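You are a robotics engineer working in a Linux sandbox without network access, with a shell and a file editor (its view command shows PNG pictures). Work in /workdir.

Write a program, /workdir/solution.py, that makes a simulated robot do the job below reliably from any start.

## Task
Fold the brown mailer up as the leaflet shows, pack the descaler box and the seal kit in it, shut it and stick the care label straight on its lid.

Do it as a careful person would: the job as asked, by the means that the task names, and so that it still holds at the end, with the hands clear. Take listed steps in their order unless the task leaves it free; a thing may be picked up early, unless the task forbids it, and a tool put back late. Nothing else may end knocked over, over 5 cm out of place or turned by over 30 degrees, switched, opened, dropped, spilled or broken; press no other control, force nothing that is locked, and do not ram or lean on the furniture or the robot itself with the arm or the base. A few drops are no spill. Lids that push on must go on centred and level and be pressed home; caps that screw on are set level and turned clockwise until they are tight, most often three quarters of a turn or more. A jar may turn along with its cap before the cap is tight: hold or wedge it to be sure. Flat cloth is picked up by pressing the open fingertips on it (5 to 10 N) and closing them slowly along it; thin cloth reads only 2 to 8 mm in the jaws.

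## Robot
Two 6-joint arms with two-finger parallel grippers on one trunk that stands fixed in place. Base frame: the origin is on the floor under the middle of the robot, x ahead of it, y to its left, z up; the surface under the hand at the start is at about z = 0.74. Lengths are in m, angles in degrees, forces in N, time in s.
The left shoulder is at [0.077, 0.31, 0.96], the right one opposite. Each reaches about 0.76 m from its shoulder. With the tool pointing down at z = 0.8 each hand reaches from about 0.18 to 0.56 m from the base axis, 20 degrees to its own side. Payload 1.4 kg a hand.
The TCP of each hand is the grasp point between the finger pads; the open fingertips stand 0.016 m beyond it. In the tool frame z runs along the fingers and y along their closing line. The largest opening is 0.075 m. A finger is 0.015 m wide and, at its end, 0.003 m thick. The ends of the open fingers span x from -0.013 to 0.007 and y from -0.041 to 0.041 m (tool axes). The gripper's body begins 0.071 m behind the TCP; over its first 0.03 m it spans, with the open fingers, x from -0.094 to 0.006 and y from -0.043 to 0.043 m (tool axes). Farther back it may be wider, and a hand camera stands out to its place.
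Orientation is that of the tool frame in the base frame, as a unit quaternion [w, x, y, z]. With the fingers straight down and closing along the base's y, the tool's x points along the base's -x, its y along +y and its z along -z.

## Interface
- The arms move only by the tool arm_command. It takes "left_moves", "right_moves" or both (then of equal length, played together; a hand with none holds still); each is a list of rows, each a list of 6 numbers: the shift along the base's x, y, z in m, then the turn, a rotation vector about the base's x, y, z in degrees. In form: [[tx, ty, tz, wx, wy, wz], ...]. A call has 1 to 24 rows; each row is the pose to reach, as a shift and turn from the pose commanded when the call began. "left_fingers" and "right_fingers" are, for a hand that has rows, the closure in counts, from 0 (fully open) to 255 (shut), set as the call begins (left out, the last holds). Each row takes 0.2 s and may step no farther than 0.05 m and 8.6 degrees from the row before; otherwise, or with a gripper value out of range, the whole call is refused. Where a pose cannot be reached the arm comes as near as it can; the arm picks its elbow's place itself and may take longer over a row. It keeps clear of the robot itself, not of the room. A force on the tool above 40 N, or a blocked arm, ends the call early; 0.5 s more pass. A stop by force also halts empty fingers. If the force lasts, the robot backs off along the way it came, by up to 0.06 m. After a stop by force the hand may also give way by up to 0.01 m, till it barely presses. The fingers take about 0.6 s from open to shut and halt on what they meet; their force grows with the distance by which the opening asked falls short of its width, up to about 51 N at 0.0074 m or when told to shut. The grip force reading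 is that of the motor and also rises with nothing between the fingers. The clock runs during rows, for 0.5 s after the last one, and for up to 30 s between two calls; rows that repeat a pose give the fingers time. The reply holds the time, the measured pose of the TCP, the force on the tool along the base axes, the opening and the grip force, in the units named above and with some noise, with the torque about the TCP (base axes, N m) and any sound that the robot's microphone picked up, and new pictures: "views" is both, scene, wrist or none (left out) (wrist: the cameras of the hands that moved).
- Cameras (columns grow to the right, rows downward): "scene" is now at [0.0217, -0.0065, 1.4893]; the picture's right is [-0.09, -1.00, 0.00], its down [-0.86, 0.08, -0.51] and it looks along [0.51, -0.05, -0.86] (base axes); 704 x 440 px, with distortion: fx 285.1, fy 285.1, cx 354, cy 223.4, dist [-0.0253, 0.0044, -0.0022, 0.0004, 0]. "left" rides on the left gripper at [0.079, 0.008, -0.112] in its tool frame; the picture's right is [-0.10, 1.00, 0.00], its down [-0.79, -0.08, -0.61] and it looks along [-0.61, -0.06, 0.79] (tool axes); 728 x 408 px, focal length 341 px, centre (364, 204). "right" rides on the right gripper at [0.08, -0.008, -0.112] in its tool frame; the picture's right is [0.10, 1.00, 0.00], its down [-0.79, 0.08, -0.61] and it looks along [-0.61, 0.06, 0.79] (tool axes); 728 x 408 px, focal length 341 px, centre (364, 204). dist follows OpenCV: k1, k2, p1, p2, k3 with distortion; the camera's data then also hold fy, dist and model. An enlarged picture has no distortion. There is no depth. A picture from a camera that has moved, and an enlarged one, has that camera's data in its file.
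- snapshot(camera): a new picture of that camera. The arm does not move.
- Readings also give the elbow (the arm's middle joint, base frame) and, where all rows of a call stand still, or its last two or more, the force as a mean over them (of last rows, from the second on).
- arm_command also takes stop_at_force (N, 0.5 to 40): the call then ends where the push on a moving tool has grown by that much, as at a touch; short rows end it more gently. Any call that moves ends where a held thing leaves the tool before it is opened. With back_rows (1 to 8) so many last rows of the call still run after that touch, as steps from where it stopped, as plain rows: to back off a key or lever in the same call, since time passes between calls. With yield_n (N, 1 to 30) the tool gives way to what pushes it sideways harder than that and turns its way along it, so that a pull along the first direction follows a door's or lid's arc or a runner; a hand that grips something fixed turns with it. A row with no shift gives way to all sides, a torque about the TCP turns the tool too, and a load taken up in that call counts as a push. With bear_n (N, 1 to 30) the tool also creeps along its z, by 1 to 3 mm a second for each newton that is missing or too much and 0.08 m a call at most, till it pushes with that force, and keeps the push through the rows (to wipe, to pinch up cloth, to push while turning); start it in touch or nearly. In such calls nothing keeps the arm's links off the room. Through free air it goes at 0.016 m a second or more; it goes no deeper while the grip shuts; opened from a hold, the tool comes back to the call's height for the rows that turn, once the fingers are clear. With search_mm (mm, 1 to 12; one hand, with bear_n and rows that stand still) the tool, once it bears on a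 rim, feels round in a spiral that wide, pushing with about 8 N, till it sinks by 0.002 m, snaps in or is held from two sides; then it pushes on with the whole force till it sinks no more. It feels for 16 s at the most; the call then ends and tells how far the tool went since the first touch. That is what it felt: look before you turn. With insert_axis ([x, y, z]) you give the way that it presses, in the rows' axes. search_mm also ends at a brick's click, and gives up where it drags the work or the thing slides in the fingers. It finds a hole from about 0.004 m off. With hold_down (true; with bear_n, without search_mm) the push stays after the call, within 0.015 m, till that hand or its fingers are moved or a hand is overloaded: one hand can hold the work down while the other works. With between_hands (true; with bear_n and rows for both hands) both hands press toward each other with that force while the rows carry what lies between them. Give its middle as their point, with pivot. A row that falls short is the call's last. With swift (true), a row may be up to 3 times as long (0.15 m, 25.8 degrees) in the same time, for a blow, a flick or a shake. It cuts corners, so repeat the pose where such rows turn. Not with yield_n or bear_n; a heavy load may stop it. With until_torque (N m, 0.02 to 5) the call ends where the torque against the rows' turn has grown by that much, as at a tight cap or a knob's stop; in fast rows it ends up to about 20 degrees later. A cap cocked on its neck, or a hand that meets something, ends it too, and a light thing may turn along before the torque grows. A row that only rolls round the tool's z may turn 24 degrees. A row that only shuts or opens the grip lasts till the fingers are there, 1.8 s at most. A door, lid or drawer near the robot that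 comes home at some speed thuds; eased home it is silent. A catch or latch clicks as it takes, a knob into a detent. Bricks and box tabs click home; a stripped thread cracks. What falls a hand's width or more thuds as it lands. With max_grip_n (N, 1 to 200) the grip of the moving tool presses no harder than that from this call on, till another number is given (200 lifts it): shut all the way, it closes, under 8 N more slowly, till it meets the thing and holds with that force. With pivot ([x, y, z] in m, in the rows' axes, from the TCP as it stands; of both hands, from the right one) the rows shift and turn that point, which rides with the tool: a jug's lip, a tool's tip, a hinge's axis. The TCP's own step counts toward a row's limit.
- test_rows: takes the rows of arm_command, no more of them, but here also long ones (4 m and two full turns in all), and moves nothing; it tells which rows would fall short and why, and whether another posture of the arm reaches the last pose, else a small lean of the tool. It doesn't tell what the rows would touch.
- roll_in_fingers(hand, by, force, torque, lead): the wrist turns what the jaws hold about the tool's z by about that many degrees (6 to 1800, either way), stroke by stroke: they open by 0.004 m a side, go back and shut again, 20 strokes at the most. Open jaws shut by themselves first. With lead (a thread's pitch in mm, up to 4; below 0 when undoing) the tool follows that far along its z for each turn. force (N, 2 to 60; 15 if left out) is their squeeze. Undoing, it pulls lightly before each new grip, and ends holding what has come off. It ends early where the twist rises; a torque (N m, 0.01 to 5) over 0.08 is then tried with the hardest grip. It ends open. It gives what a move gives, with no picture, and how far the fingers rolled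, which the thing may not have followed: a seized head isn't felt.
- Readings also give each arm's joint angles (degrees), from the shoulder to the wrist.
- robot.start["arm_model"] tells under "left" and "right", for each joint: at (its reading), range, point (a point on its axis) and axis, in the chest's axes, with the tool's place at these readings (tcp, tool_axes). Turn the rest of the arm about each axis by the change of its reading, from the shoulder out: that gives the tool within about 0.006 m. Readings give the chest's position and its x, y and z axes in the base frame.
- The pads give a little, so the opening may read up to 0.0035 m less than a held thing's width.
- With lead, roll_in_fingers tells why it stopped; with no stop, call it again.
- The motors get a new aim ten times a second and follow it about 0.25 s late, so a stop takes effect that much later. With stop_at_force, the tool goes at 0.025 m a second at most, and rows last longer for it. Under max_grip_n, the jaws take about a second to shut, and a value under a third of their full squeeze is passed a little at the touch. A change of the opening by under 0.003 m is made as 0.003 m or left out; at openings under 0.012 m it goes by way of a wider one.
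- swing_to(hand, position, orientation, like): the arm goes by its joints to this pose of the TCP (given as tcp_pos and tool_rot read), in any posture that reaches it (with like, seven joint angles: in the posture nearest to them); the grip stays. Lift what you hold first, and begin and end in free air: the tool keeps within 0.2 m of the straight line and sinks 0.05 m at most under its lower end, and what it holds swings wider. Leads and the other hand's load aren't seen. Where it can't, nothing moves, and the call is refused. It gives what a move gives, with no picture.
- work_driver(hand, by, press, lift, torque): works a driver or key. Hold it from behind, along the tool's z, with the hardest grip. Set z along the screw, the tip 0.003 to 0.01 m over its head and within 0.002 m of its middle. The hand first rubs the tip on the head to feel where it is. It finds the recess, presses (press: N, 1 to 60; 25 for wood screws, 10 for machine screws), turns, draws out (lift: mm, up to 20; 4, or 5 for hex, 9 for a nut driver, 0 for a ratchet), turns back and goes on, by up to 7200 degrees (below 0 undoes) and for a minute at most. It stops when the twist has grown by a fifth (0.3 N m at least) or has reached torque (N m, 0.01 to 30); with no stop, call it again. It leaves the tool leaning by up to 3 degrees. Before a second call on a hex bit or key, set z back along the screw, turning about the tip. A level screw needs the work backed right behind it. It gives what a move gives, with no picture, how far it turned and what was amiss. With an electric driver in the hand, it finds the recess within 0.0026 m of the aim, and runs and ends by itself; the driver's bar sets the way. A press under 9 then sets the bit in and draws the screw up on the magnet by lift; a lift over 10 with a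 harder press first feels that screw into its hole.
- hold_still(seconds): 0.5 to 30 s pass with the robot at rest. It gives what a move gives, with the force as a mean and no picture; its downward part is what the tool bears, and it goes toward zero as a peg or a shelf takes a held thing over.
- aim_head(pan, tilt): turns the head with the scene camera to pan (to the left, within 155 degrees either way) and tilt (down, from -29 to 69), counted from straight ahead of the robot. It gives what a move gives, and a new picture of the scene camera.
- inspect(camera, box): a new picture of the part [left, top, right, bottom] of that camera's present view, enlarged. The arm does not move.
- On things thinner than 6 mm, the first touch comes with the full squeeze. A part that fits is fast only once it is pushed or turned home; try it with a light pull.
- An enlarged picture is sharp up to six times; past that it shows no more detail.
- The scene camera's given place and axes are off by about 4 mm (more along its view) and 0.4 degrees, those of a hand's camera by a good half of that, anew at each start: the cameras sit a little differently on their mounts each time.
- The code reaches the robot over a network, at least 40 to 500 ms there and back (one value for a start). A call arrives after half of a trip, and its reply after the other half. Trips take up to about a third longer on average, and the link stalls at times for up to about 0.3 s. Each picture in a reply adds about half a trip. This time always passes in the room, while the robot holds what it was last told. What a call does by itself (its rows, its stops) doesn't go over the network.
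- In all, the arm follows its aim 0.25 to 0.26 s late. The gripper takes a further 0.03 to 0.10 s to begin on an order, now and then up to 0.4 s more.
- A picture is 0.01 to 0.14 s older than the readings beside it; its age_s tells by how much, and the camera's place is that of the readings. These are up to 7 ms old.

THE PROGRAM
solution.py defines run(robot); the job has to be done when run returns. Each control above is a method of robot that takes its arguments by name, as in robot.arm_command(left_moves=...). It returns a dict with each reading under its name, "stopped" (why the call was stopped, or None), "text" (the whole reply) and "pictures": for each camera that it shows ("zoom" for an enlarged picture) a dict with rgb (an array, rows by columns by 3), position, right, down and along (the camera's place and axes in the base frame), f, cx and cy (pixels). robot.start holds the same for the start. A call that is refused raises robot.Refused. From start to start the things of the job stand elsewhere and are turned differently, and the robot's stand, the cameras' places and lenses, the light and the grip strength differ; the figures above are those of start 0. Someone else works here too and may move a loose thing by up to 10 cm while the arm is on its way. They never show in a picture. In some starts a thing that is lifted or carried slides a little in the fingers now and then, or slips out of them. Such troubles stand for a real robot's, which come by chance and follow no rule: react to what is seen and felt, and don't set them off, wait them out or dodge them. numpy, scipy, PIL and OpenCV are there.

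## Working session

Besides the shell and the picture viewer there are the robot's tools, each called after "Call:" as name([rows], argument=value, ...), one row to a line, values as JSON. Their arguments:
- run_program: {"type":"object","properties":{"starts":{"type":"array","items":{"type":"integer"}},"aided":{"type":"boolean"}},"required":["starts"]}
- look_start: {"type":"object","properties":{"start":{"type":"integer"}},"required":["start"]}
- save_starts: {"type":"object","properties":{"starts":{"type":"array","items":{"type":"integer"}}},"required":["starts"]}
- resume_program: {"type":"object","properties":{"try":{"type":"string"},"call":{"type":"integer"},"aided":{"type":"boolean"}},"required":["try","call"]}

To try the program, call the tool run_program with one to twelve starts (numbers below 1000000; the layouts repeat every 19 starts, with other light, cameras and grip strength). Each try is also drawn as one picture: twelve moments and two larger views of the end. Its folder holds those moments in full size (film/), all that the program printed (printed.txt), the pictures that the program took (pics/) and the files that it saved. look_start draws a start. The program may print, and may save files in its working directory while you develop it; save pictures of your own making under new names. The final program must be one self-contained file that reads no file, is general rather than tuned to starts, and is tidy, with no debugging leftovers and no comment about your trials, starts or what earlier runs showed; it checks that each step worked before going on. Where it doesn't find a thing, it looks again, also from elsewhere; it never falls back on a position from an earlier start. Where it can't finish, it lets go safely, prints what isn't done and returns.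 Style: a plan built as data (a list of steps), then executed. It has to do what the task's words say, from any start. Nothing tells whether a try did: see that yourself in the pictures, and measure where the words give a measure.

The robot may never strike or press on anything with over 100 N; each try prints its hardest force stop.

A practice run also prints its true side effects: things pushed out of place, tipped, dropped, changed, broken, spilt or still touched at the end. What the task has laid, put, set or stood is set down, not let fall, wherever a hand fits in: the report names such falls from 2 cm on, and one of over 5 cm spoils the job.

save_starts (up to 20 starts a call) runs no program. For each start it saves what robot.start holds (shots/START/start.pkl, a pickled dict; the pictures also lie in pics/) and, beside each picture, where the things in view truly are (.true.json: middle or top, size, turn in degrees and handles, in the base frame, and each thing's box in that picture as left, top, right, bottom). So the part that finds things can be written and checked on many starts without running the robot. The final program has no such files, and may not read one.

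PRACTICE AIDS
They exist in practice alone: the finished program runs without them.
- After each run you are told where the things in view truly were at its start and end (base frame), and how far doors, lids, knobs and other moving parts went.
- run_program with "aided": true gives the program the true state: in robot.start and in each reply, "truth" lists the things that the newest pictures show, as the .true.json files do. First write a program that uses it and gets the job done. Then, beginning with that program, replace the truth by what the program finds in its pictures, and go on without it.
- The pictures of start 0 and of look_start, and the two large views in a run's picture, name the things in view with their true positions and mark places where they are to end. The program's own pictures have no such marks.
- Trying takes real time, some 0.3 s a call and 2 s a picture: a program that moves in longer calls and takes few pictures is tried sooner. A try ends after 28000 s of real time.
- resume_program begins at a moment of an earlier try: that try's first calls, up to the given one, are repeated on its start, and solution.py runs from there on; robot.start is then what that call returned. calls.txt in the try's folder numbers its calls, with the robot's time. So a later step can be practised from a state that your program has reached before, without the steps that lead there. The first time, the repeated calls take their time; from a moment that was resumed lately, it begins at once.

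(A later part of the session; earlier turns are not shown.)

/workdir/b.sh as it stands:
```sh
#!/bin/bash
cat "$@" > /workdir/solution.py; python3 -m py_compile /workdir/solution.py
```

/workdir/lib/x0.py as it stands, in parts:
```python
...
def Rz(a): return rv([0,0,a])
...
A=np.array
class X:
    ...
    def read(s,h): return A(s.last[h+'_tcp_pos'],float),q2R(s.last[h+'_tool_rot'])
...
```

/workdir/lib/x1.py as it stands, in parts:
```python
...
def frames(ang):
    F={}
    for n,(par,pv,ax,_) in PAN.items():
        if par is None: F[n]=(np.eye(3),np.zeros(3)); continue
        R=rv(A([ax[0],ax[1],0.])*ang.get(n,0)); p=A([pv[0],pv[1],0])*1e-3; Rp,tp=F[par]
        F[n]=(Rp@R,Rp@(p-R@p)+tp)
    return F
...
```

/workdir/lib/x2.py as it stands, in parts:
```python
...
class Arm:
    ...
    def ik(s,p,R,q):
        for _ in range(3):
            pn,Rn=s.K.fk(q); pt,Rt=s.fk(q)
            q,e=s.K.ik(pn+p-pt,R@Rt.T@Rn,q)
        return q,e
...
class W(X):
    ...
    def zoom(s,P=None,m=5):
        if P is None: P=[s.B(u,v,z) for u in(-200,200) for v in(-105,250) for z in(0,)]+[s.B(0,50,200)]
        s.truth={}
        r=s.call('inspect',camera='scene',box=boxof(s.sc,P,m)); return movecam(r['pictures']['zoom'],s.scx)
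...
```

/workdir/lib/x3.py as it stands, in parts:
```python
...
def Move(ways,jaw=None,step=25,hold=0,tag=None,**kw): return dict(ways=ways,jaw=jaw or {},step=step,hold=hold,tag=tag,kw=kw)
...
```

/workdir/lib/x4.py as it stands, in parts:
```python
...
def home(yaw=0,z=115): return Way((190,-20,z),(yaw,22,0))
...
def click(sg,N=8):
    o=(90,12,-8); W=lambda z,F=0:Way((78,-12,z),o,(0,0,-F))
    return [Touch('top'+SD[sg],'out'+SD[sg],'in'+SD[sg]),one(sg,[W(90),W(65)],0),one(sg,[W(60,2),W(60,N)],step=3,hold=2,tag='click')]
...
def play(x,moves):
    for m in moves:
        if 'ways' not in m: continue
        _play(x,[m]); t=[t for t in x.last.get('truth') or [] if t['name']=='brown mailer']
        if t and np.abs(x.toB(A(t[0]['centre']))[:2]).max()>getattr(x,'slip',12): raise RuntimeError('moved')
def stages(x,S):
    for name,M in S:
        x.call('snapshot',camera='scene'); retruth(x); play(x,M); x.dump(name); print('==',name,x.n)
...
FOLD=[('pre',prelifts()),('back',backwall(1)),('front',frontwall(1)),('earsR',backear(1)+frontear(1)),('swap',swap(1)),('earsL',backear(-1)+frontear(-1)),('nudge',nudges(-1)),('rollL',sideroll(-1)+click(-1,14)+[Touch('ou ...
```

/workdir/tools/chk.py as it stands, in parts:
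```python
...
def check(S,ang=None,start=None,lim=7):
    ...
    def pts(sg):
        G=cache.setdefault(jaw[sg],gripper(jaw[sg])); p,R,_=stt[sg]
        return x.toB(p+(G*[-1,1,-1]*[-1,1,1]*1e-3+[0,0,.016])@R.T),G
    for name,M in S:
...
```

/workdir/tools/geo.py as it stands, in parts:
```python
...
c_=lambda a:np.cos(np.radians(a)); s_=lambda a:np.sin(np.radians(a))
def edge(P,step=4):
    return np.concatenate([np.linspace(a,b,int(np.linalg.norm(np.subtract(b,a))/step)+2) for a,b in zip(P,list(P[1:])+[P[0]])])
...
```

```bash
cd /workdir && sed -i 's/(G\*\[-1,1,-1\]\*\[-1,1,1\]\*1e-3/(G*1e-3/' tools/chk.py && python3 tools/chk.py "check(FOLD)" | cut -c1-170 | head -40
```

```text
earsR 3 e104 {'wingR': (4, (73, 14, 9))}
earsR 5  {'wingR': (-1, (80, 13, 18)), 'table': (3, (76, 13, 18))}
earsR 6  {'wingR': (0, (74, 13, 17))}
earsR 8  {'wingR': (1, (94, -4, 8))}
earsR 10 beR {'wingR': (0, (102, -7, 24))}
earsR 16  {'wingR': (1, (50, -21, 6)), 'beR': (5, (50, -21, 6)), 'base': (7, (50, -21, 6)), 'inR': (3, (50, -21, 6))}
earsR 17 e170 {'front': (4, (44, -32, 6)), 'beR': (0, (44, -32, 6)), 'wingR': (0, (44, -32, 6))}
earsR 18  {'base': (6, (47, -26, 5)), 'front': (6, (47, -26, 5)), 'beR': (3, (47, -26, 5)), 'wingR': (1, (47, -26, 5)), 'inR': (4, (52, -19, 5))}
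earsL 3 e104 {'wingL': (6, (-73, 14, 9))}
earsL 5  {'wingL': (-1, (-80, 13, 18)), 'table': (3, (-76, 13, 18))}
earsL 6  {'wingL': (0, (-75, 13, 17))}
earsL 16  {'beL': (5, (-50, -21, 6)), 'base': (7, (-50, -21, 6)), 'inL': (3, (-50, -21, 6))}
earsL 17 e170 {'front': (4, (-44, -32, 6)), 'beL': (0, (-44, -32, 6)), 'wingL': (1, (-44, -32, 6))}
earsL 18  {'base': (6, (-47, -26, 5)), 'front': (6, (-47, -26, 5)), 'beL': (3, (-47, -26, 5)), 'wingL': (1, (-47, -26, 5)), 'inL': (4, (-52, -19, 5))}
rollL 7 al210 {'tuck': (2, (-65, -3, 83)), 'lid': (6, (-63, -3, 38))}
rollL 8  {'lid': (5, (-67, -3, 27)), 'wingL': (5, (-67, -3, 27))}
rollL 9  {'lid': (5, (-72, -3, 20)), 'wingL': (5, (-72, -3, 20))}
rollL 10 13 {'front': (7, (-76, -3, 14)), 'lid': (6, (-76, -3, 14)), 'wingL': (6, (-76, -3, 14))}
rollL 11 in {'front': (2, (-80, -3, 8)), 'lid': (6, (-80, -3, 12)), 'wingL': (6, (-80, -3, 8))}
rollL 12 open {'front': (4, (-78, -3, 10)), 'lid': (6, (-78, -3, 10)), 'wingL': (6, (-78, -3, 10))}
rollL 13 up {'lid': (5, (-78, -3, 28)), 'wingL': (7, (-78, -3, 28)), 'tuck': (2, (-78, -3, 81))}
rollR 7 al210 {'tuck': (2, (65, -4, 83)), 'hands': (18, (59, -4, 69)), 'lid': (6, (63, -4, 38)), 'wingR': (1, (63, -4, 38))}
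rollR 8  {'lid': (5, (67, -4, 27)), 'wingR': (0, (67, -4, 27))}
rollR 9  {'lid': (5, (72, -4, 20)), 'wingR': (-1, (72, -4, 20))}
rollR 10 13 {'front': (7, (76, -4, 14)), 'lid': (6, (76, -4, 14)), 'wingR': (-1, (76, -4, 14))}
rollR 11 in {'front': (2, (80, -4, 8)), 'lid': (6, (80, -4, 12)), 'wingR': (0, (80, -4, 8))}
rollR 12 open {'front': (4, (78, -4, 10)), 'lid': (6, (78, -4, 10)), 'wingR': (-1, (78, -4, 10))}
rollR 13 up {'lid': (5, (78, -4, 28)), 'wingR': (0, (78, -4, 28)), 'tuck': (2, (78, -4, 81))}
rollR 18  {'hands': (2, (78, -12, 64))}
rollR 19 click {'hands': (1, (78, -12, 60))}
```

```bash
cd /workdir && sed -i 's/o=(90,12,-8); W=lambda z,F=0/o=(90,26,-8); W=lambda z,F=0/' lib/x4.py && cat > exp/e28.py <<'E'
STATE='021_start14/state_31.pkl'
def main(x):
    play(x,[Move({1:[home()],-1:[home()]})]); stages(x,FOLD); x.zoom()
E
./b.sh lib/x[0-4].py exp/e28.py
```

```text
(no output)
```

Call:
resume_program(try="021_start14", call=31, aided=true)

```text
start 14: the program ran to its end; ended at 472 s after 147 calls; force stops 0; side effects: cs box right inner is still touched; picture: runs/048_start14/film.png
truly, at the start (base frame, m): brown mailer middle [0.319, -0.082, 0.741], turned -91.0 degrees; descaler box middle [0.352, 0.183, 0.757], turned -109.0 degrees; brown mailer inside top [0.323, -0.082, 0.742], turned -91.0 degrees; seal kit middle [0.433, 0.159, 0.757], turned -104.0 degrees; care label middle [0.389, -0.513, 0.815], turned -55.0 degrees; brown mailer right inner wall middle [0.316, -0.253, 0.741], turned to -0.0 degrees (shut 90.0, open 0.0); brown mailer right wall top middle [0.316, -0.223, 0.741], turned to -0.0 degrees (shut 90.0, open 0.0); brown mailer right outer wall middle [0.317, -0.192, 0.741], turned to -0.0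 degrees (shut 90.0, open 0.0); brown mailer right front ear middle [0.244, -0.178, 0.741], turned to -0.0 degrees (shut 90.0, open 0.0); brown mailer right back ear middle [0.39, -0.181, 0.741], turned to 0.0 degrees (shut 90.0, open 0.0); trim ring middle [0.481, 0.39, 0.758], turned -90.0 degrees; trim ring middle [0.481, 0.32, 0.758], turned -90.0 degrees; brown mailer right lid wing middle [0.467, -0.178, 0.741], turned to 0.0 degrees (shut 90.0, open 0.0); brown mailer front wall middle [0.245, -0.08, 0.741], turned to 0.0 degrees (shut 90.0, open 0.0); brown mailer back wall middle [0.394, -0.083, 0.741], turned to -0.0 degrees (shut 90.0, open 0.0); panel dial middle [0.529, 0.39, 0.756], turned -90.0 degrees
truly, at the end (base frame, m): brown mailer middle [0.376, -0.07, 0.741], turned -89.0 degrees; descaler box middle [0.354, 0.191, 0.757], turned -95.0 degrees; brown mailer inside top [0.38, -0.07, 0.742], turned -89.0 degrees; seal kit middle [0.436, 0.186, 0.757], turned -91.0 degrees; care label middle [0.389, -0.513, 0.815], turned -55.0 degrees; brown mailer right inner wall middle [0.378, -0.165, 0.794], turned to 74.3 degrees (shut 90.0, open 0.0); brown mailer left front ear middle [0.35, 0.009, 0.768], turned to 86.1 degrees (shut 90.0, open 0.0); brown mailer left outer wall middle [0.375, 0.04, 0.741], turned to 0.6 degrees (shut 90.0, open 0.0); brown mailer right wall top middle [0.378, -0.192, 0.784], turned to 45.1 degrees (shut 90.0, open 0.0); brown mailer right front ear middle [0.352, -0.149, 0.768], turned to 89.4 degrees (shut 90.0, open 0.0); brown mailer left wall top middle [0.374, 0.071, 0.742], turned to 0.5 degrees (shut 90.0, open 0.0); brown mailer right outer wall middle [0.378, -0.171, 0.762], turned to 44.9 degrees (shut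 90.0, open 0.0); brown mailer right back ear middle [0.414, -0.149, 0.773], turned to 87.1 degrees (shut 90.0, open 0.0); brown mailer left inner wall middle [0.374, 0.102, 0.742], turned to -0.1 degrees (shut 90.0, open 0.0); brown mailer left back ear middle [0.411, 0.01, 0.773], turned to 88.0 degrees (shut 90.0, open 0.0); brown mailer right lid wing middle [0.44, -0.151, 0.845], turned to 62.7 degrees (shut 90.0, open 0.0)
truly, parts that move: brown mailer right inner wall turns from 90 (shut) to 0 (open) degrees: -0 at the start, -0 to 112.5 on the way, 74.3 at the end; brown mailer right wall top turns from 90 (shut) to 0 (open) degrees: -0 at the start, -0 to 68.8 on the way, 45.1 at the end; brown mailer right outer wall turns from 90 (shut) to 0 (open) degrees: -0 at the start, -0.2 to 90.6 on the way, 44.9 at the end; brown mailer right front ear turns from 90 (shut) to 0 (open) degrees: -0 at the start, -34.4 to 172 on the way, 89.4 at the end; brown mailer right back ear turns from 90 (shut) to 0 (open) degrees: 0 at the start, -27.9 to 163.2 on the way, 87.1 at the end; brown mailer right lid wing turns from 90 (shut) to 0 (open) degrees: 0 at the start, 0 to 109.3 on the way, 62.7 at the end; brown mailer front wall turns from 90 (shut) to 0 (open) degrees: 0 at the start, 0 to 155 on the way, 91.6 at the end; brown mailer back wall turns from 90 (shut) to 0 (open) degrees: -0 at the start, -0 to 153.2 on the way, 70.7 at the end
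#40 lift side l[-171  -16   82]e[ 0 -1  2] 
#49 lift side r[174 -15  79]e[ 3  0 -1] topR=4 inR=10
#55 lift front r[ 52 -74  82]e[2 0 2] front=12
#62 lift wing r[ 95 157  79]e[ 1 -1 -1] wingR=18
== pre 64
#72 lid85 r[71 76 96]e[13 15  6] back=74 lid=6 wingR=28
#78 165 r[56  1 28]e[-2  3 10] back=153 lid=1 beR=-28 beL=-28
#80 back r[151  74  71]e[ 1 -1  1] back=91 beR=-13 beL=-13
== back 81
#90 165 r[52 -5 20]e[ 2 -5  5] front=155 feR=-34 feL=-34
#91 front r[ 51 -67  90]e[ 1 -1  0] front=92 feR=-16 feL=-16
== front 92
#96 e104 r[74 12  7]e[ 1 -2 -2] back=77 beR=95
#100 e167 r[48 36 13]e[0 0 2] back=75 beR=163
#102 beR r[129 -16  90]e[-1 -1  0] beR=94
#107 e170 r[ 43 -34   7]e[-1 -1  1] front=87 feR=172
#109 feR r[125 -15  90]e[0 0 0] feR=98
== earsR 110
== swap 114
#118 e104 l[-75  14   8]e[-2  0 -1] beL=91
#122 e167 l[-49  37  12]e[-1  2  1] back=80 beL=168
#124 beL l[-131  -15   90]e[-1  0  0] beL=97
#129 e170 l[-44 -36   6]e[ 0 -3  0] feL=170
#131 feL l[-125  -16   91]e[ 0 -1  1] feL=97
== earsL 132
#141 nudged l[-61 -81  91]e[-1 -1  1] front=92 back=92
== nudge 142
#147 th24 l[-168  -17   61]e[ 2 -2  1] 
#148 th88 l[-69  -5 104]e[ 1 -1 -1] 
#150 al210 l[-43  -4  36]e[-3  0 -3] 
#153 13 l[-83  -5  13]e[ 0 -1 -1] 
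#154 in l[-82  -6   5]e[-7 -2 -3] front=88 feL=81 beL=88
#155 open l[-99  -6   7]e[-9 -2 -3] 
#156 up l[-80  -3 100]e[-2  1  0] 
#159 click l[-89 -18  45]e[-11  -6 -15] front=92 feL=73
== rollL 160
#165 th24 r[169 -16  61]e[-1 -1  1] outR=18 topR=13 inR=22
#166 th88 r[ 74  -4 105]e[5 0 1] back=74 wingR=104 outR=86 topR=8 inR=14
#168 al210 r[40 -2 40]e[0 2 1] back=70 wingR=63 outR=90 topR=67 inR=56 feL=77
#171 13 r[79 -2 17]e[-4  2  3] feR=94 beR=92 inR=105 feL=88 @[-6 -1  1] 1 t0
#172 in r[71 -2  9]e[-3  2  1] feR=89 beR=89 inR=112 @[-6 -1  1] 1 t0
#173 open r[88 -3 12]e[-2  1  2] inR=105 @[-6 -2  1] 1 t0
#174 up r[ 79  -5 101]e[ 1 -1  1] outR=86 topR=48 inR=82 feL=86 @[-2 -3  1] 1 t0
#177 click r[ 79 -13  60]e[ 1 -1  0] beR=87 outR=45 topR=45 inR=74 @[-2 -4  1] 1 t0
== rollR 177
end call 178 real 269
```

```bash
cd /workdir
cat exp/e9.py; cat > scratch/t.py <<'E'
exec(open('/workdir/tools/geo.py').read())
def pinchpose(w,l,W,d,s,t):
    F=frames(dict(back=w,lid=l,wingR=W))['wingR']; p=F[0]@A([72.8+d,103.8+s,0])+F[1]*1e3+[0,0,.75]
    z=F[0]@A([-s_(t),-c_(t),0]); xx=F[0]@A([c_(t),-s_(t),0]); return p,A([xx,np.cross(z,xx),z]).T
for t in (20,30):
  for a in((90,0,27),(105,-10,0),(122,-32,-45),(130,-32,-50),(92,-10,-12)):
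    p,R=pinchpose(*a,30,48,t); out=[]
    for x0,y0 in((.36,-.1),(.39,-.07),(.39,0.02)):
        Rm=Rz(-90); q,e=K.ik(A([x0,y0,.74])+Rm@p*1e-3-Rm@R@[0,0,.016],Rm@R); out.append((round(e*1e3),round(np.minimum(q-K.lim[:,0],K.lim[:,1]-q).min())))
    print(t,a,p.round(),R[:,2].round(2),out,q.round())
E
python3 scratch/t.py
```

```text
STATE='005_start14/state_19.pkl'
def main(x):
    B=x.B; R={'left':tool(0,-10),'right':tool(0,10)}
    P={'left':(-110,0),'right':(110,0)}
    x.mv(**{h:[(B(*P[h],60),R[h])] for h in P},lf=255,rf=255,views='wrist')
    for goal,yaw in[((.38,-.07),-105),((.38,-.07),-90),((.38,-.07),-90)]:
        x.mv(**{h:[(B(*P[h],20),R[h]),(B(*P[h],8),R[h])] for h in P})
        x.mv(**{h:[(B(*P[h],2.5),R[h]),(B(*P[h],2.5),R[h],(0,0,-3))] for h in P},step=.003)
        W_={}
        for h in P:
            p0=B(*P[h],2.5); p1=A([*goal,ZT])+Rz(yaw)@A([*P[h],2.5])*1e-3; d=p1-p0; F=x.Rm.T@(d/max(np.linalg.norm(d),.01)*2.5)+[0,0,-3]
            W_[h]=[(p0+d*1.5*k/12,R[h],F) for k in range(13)]+[(p0+d*1.5,R[h],(0,0,-1)),(p0+d*1.5+[0,0,.02],R[h])]
        x.mv(**W_); pr(x,'slid'); retruth(x); print(x.truth['brown mailer'])
    x.mv(left=[(B(-110,0,80),None),PARK['left']],right=[(B(110,0,80),None),PARK['right']]); retruth(x); x.locate()
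20 (90, 0, 27) [100.  32. 107.] [-0.3   0.16 -0.94] [(0, 51), (0, 49), (0, 49)] [ 30.  29.  95.  39.  79. -32.]
20 (105, -10, 0) [103.  27. 104.] [-0.34  0.08 -0.94] [(0, 42), (0, 46), (0, 48)] [ 30.  27.  98.  40.  75. -59.]
20 (122, -32, -45) [94. 37. 98.] [-0.24 -0.24 -0.94] [(14, 0), (3, 0), (0, 11)] [  29.   42.   75.   69.   71. -107.]
20 (130, -32, -50) [92. 25. 96.] [-0.22 -0.13 -0.97] [(24, 0), (12, 0), (0, 9)] [  32.   34.   89.   57.   75. -109.]
20 (92, -10, -12) [102.  57. 105.] [-0.33 -0.2  -0.92] [(0, 22), (0, 18), (0, 17)] [ 25.  48.  64.  71.  67. -76.]
30 (90, 0, 27) [100.  32. 107.] [-0.45  0.23 -0.87] [(0, 53), (0, 60), (0, 63)] [ 27.  23. 107.  25.  73. -32.]
30 (105, -10, 0) [103.  27. 104.] [-0.5   0.08 -0.86] [(0, 37), (0, 42), (0, 55)] [ 26.  24. 105.  33.  65. -62.]
30 (122, -32, -45) [94. 37. 98.] [-0.35 -0.35 -0.87] [(37, 0), (25, 0), (0, 5)] [  25.   47.   68.   76.   62. -113.]
30 (130, -32, -50) [92. 25. 96.] [-0.32 -0.26 -0.91] [(47, 0), (34, 0), (0, 3)] [  28.   38.   83.   64.   66. -115.]
30 (92, -10, -12) [102.  57. 105.] [-0.49 -0.22 -0.84] [(0, 20), (0, 17), (0, 21)] [ 21.  46.  69.  67.  58. -79.]
```

```bash
cd /workdir && ls && wc -l lib/*.py
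```

```text
__pycache__
b.sh
exp
last.sh
lib
pics
runs
scratch
shots
solution.py
start0
tools
   75 lib/x0.py
   57 lib/x1.py
  181 lib/x2.py
   91 lib/x3.py
  104 lib/x4.py
  508 total
```

```bash
cd /workdir && cat lib/x0.py lib/x1.py
```

```text
import numpy as np, pickle, json, time, cv2
from scipy.spatial.transform import Rotation as Rot
np.set_printoptions(precision=4,suppress=True,linewidth=200)
def q2R(q): return Rot.from_quat([q[1],q[2],q[3],q[0]]).as_matrix()
def R2q(R):
    x,y,z,w=Rot.from_matrix(R).as_quat(); return [float(w),float(x),float(y),float(z)]
def rv(v): return Rot.from_rotvec(np.radians(v)).as_matrix()
def rvec(R): return np.degrees(Rot.from_matrix(R).as_rotvec())
def Rx(a): return rv([a,0,0])
def Ry(a): return rv([0,a,0])
def Rz(a): return rv([0,0,a])
DOWN=np.diag([-1.,1,-1])
A=np.array
class X:
    def __init__(s,robot):
        s.r=robot; s.last=robot.start; s.log=[('start',{},s.strip(robot.start))]; s.n=0
        s.cmd={h:s.read(h) for h in('left','right')}
        s.truth={}; s.upd(robot.start)
    def strip(s,r):
        d={k:v for k,v in r.items() if k!='pictures'}
        d['pictures']={c:{k:v for k,v in p.items() if k!='rgb'} for c,p in r.get('pictures',{}).items()}
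        return d
    def upd(s,r):
        for t in r.get('truth') or []: s.truth[t['name']]=t
    def call(s,name,**k):
        r=getattr(s.r,name)(**k); s.n+=1
        if 'left_tcp_pos' in r: s.last=r
        s.upd(r); d=s.strip(r); d['cmd']={h:(s.cmd[h][0].copy(),s.cmd[h][1].copy()) for h in s.cmd}
        s.log.append((name,k,d)); return r
    def save(s): pickle.dump(s.log,open('log.pkl','wb'))
    def read(s,h): return A(s.last[h+'_tcp_pos'],float),q2R(s.last[h+'_tool_rot'])
    def path(s,h,wps,step=0.03,deg=6):
        p,R=s.cmd[h]; out=[]
        for (p1,R1) in wps:
            p1=A(p1,float); w=rvec(R1@R.T)
            n=int(max(1,np.ceil(np.linalg.norm(p1-p)/step-1e-6),np.ceil(np.linalg.norm(w)/deg-1e-6)))
            out+=[(p+(p1-p)*k/n,rv(w*k/n)@R) for k in range(1,n+1)]; p,R=p1,R1
        return out
    def go(s,left=None,right=None,lf=None,rf=None,step=0.03,deg=6,views=None,hold=0,**kw):
        P={h:s.path(h,w,step,deg) for h,w in(('left',left),('right',right)) if w is not None}
        for h,f in(('left',lf),('right',rf)):
            if f is not None and h not in P: P[h]=[s.cmd[h]]
        n=max(len(v) for v in P.values())+hold
        for h in P: P[h]+=[P[h][-1]]*(n-len(P[h]))
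        for i in range(0,n,24):
            k=dict(kw)
            for h in P:
                p0,R0=s.cmd[h]
                k[h+'_moves']=[[float(x) for x in list(p-p0)+list(rvec(R@R0.T))] for p,R in P[h][i:i+24]]
                s.cmd[h]=P[h][i:i+24][-1]
            if lf is not None:k['left_fingers']=int(lf)
            if rf is not None:k['right_fingers']=int(rf)
            if views and i+24>=n:k['views']=views
            r=s.call('arm_command',**k)
            extra=[l for l in r['text'].split('\n') if not l.split(':')[0] in KNOWN]
            extra=[e for e in extra if not e.startswith('stop')]
            if r['stopped'] or extra: print('  !!',s.n,(r['stopped'] or '')[:90],[e[:170] for e in extra])
            if (r['stopped'] and not kw and 'held thing' not in r['stopped']) or any('reach' in e or 'meet' in e for e in extra): raise RuntimeError('short')
            if r['stopped']:
                for h in P: s.cmd[h]=s.read(h)
                break
        return r
    def show(s,h,tag=''):
        p,R=s.read(h); pc,Rc=s.cmd[h]; r=s.last
        print(f'#{s.n} t={r["t"]} {tag} {h[0]} p',p,'err',np.round((p-pc)*1e3,1),np.round(rvec(R@Rc.T),1),'F',r[h+'_wrist_force'],'w',r[h+'_grip_width'],'q',r[h+'_joint angles'])
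KNOWN={'t','chest position','chest axes','head pan, tilt'}|{h+k for h in('left','right') for k in('_tcp_pos','_tool_rot','_wrist_force','_torque','_grip_width','_grasp_force','_joint angles','_elbow','_mean force'," joints allow a turn about the tool's z of")}
def proj(c,P):
    d=np.atleast_2d(P)-c['position']; z=d@c['along']; x=d@c['right']/z; y=d@c['down']/z
    if 'dist' in c:
        k1,k2,p1,p2,k3=c['dist']; r2=x*x+y*y; g=1+k1*r2+k2*r2*r2+k3*r2**3
        x,y=x*g+2*p1*x*y+p2*(r2+2*x*x),y*g+p1*(r2+2*y*y)+2*p2*x*y
    return np.stack([c['cx']+c['f']*x,c['cy']+c.get('fy',c['f'])*y],-1)
def boxof(c,P,m=5):
    u=proj(c,P); H,W=c['rgb'].shape[:2]
    return [int(max(0,u[:,0].min()-m)),int(max(0,u[:,1].min()-m)),int(min(W,u[:,0].max()+m)),int(min(H,u[:,1].max()+m))]
def mirror(P): return [(-a,b) for a,b in P]
EAR=[(78.4,47.8),(115.5,47.8),(119.8,52),(119.8,86.8),(95,101.4),(78.4,102.4)]
WING=[(72.8,106),(80,106.9),(89,110),(97.5,115.5),(106,123),(114,132.5),(122.5,144),(122.5,171.5),(72.8,189)]
TUCK=[(68.7,194),(68.7,225),(67,233.5),(62.3,240.6),(55,245.3),(46.7,247)]
NOTCH=[(10.3,-103.8),(9,-98.7),(5.2,-95),(0,-93.6),(-5.2,-95),(-9,-98.7),(-10.3,-103.8)]
# name: parent, pivot, axis, polygon
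PAN={'base':(None,(0,0),(1,0),[(-80.6,-46),(80.6,-46),(80.6,46),(-80.6,46)]),
 'front':('base',(0,-46),(-1,0),[(-78.4,-46),(78.4,-46),(78.4,-103.8)]+NOTCH+[(-78.4,-103.8)]),
 'back':('base',(0,46),(1,0),[(-78.4,46),(78.4,46),(78.4,103.8),(-78.4,103.8)]),
 'lid':('back',(0,103.8),(1,0),[(-72.8,103.8),(72.8,103.8),(72.8,194),(-72.8,194)]),
 'tuck':('lid',(0,194),(1,0),TUCK+mirror(TUCK)[::-1])}
for sd,sg in(('R',1),('L',-1)):
    m=lambda P:[(sg*a,b) for a,b in P]
    PAN['fe'+sd]=('front',(sg*78.4,0),(0,-sg),m([(a,-b) for a,b in EAR]))
    PAN['be'+sd]=('back',(sg*78.4,0),(0,-sg),m(EAR))
    PAN['wing'+sd]=('lid',(sg*72.8,0),(0,-sg),m(WING))
    PAN['out'+sd]=('base',(sg*80.6,0),(0,-sg),m([(80.6,-46.8),(138.7,-46.8),(138.7,46.8),(80.6,46.8)]))
    PAN['top'+sd]=('out'+sd,(sg*138.7,0),(0,-sg),m([(138.7,-43.7),(143.7,-43.5),(143.7,43.5),(138.7,43.7)]))
    PAN['in'+sd]=('top'+sd,(sg*143.7,0),(0,-sg),m([(143.7,-43.5),(199.6,-41),(199.6,41),(143.7,43.5)]))
TNAME={'front':'front wall','back':'back wall','lid':'lid','tuck':'tuck flap'}
for sd,w in(('R','right'),('L','left')):
    TNAME.update({'fe'+sd:w+' front ear','be'+sd:w+' back ear','wing'+sd:w+' lid wing','out'+sd:w+' outer wall','top'+sd:w+' wall top','in'+sd:w+' inner wall'})
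def frames(ang):
    F={}
    for n,(par,pv,ax,_) in PAN.items():
        if par is None: F[n]=(np.eye(3),np.zeros(3)); continue
        R=rv(A([ax[0],ax[1],0.])*ang.get(n,0)); p=A([pv[0],pv[1],0])*1e-3; Rp,tp=F[par]
        F[n]=(Rp@R,Rp@(p-R@p)+tp)
    return F
def polys(ang):
    F=frames(ang); return {n:A([(a,b,0) for a,b in PAN[n][3]])*1e-3@F[n][0].T+F[n][1] for n in PAN}
def flat_outline():
    H=NOTCH[3::-1]+[(78.4,-103.8)]+[(a,-b) for a,b in EAR[:0:-1]]+[(115.5,-46.8),(138.7,-46.8),(138.7,-43.7),(199.6,-41),(199.6,41),(138.7,43.7),(138.7,46.8),(115.5,46.8)]+EAR[1:]+WING[1:]+[(72.8,194)]+TUCK
    return A([(a,b,0.7) for a,b in H+mirror(H)[:0:-1]])*1e-3
class Kin:
    def __init__(s,m,chest):
        ix=[0,1,3,4,5,6]; s.ix=ix
        s.q0=A(m['at'])[ix]; s.pt=A(m['point'])[ix]+chest; ax=A(m['axis'],float)[ix]; s.ax=ax/np.linalg.norm(ax,axis=1)[:,None]
        s.lim=A(m['range'])[ix]; s.tcp=A(m['tcp'])+chest; U,_,V=np.linalg.svd(A(m['tool_axes']).T); s.R0=U@V
    def fk(s,q,full=False):
        R=np.eye(3); t=np.zeros(3); P=[]; W=[]
        Rs=Rot.from_rotvec(s.ax*np.radians(q-s.q0)[:,None]).as_matrix()
        for i in range(6):
            P.append(R@s.pt[i]+t); W.append(R@s.ax[i])
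            t=t+R@(s.pt[i]-Rs[i]@s.pt[i]); R=R@Rs[i]
        p=R@s.tcp+t
        return (p,R@s.R0,A(P),A(W)) if full else (p,R@s.R0)
    def jac(s,q):
        p,R,P,W=s.fk(q,True); return np.vstack([np.cross(W,p-P).T,W.T])
    def ik(s,p,R,q=None,n=60):
        q=s.q0.copy() if q is None else A(q,float)
        for _ in range(n):
            p1,R1,P,W=s.fk(q,True); e=np.r_[p-p1,0.2*np.radians(rvec(R@R1.T))]
            if np.linalg.norm(e)<1e-5: break
            J=np.vstack([np.cross(W,p1-P).T,0.2*W.T]); d=np.degrees(J.T@np.linalg.solve(J@J.T+1e-4*np.eye(6),e))
            q=np.clip(q+d*min(1,20/np.abs(d).max()),s.lim[:,0],s.lim[:,1])
        return q,np.linalg.norm(e)
```

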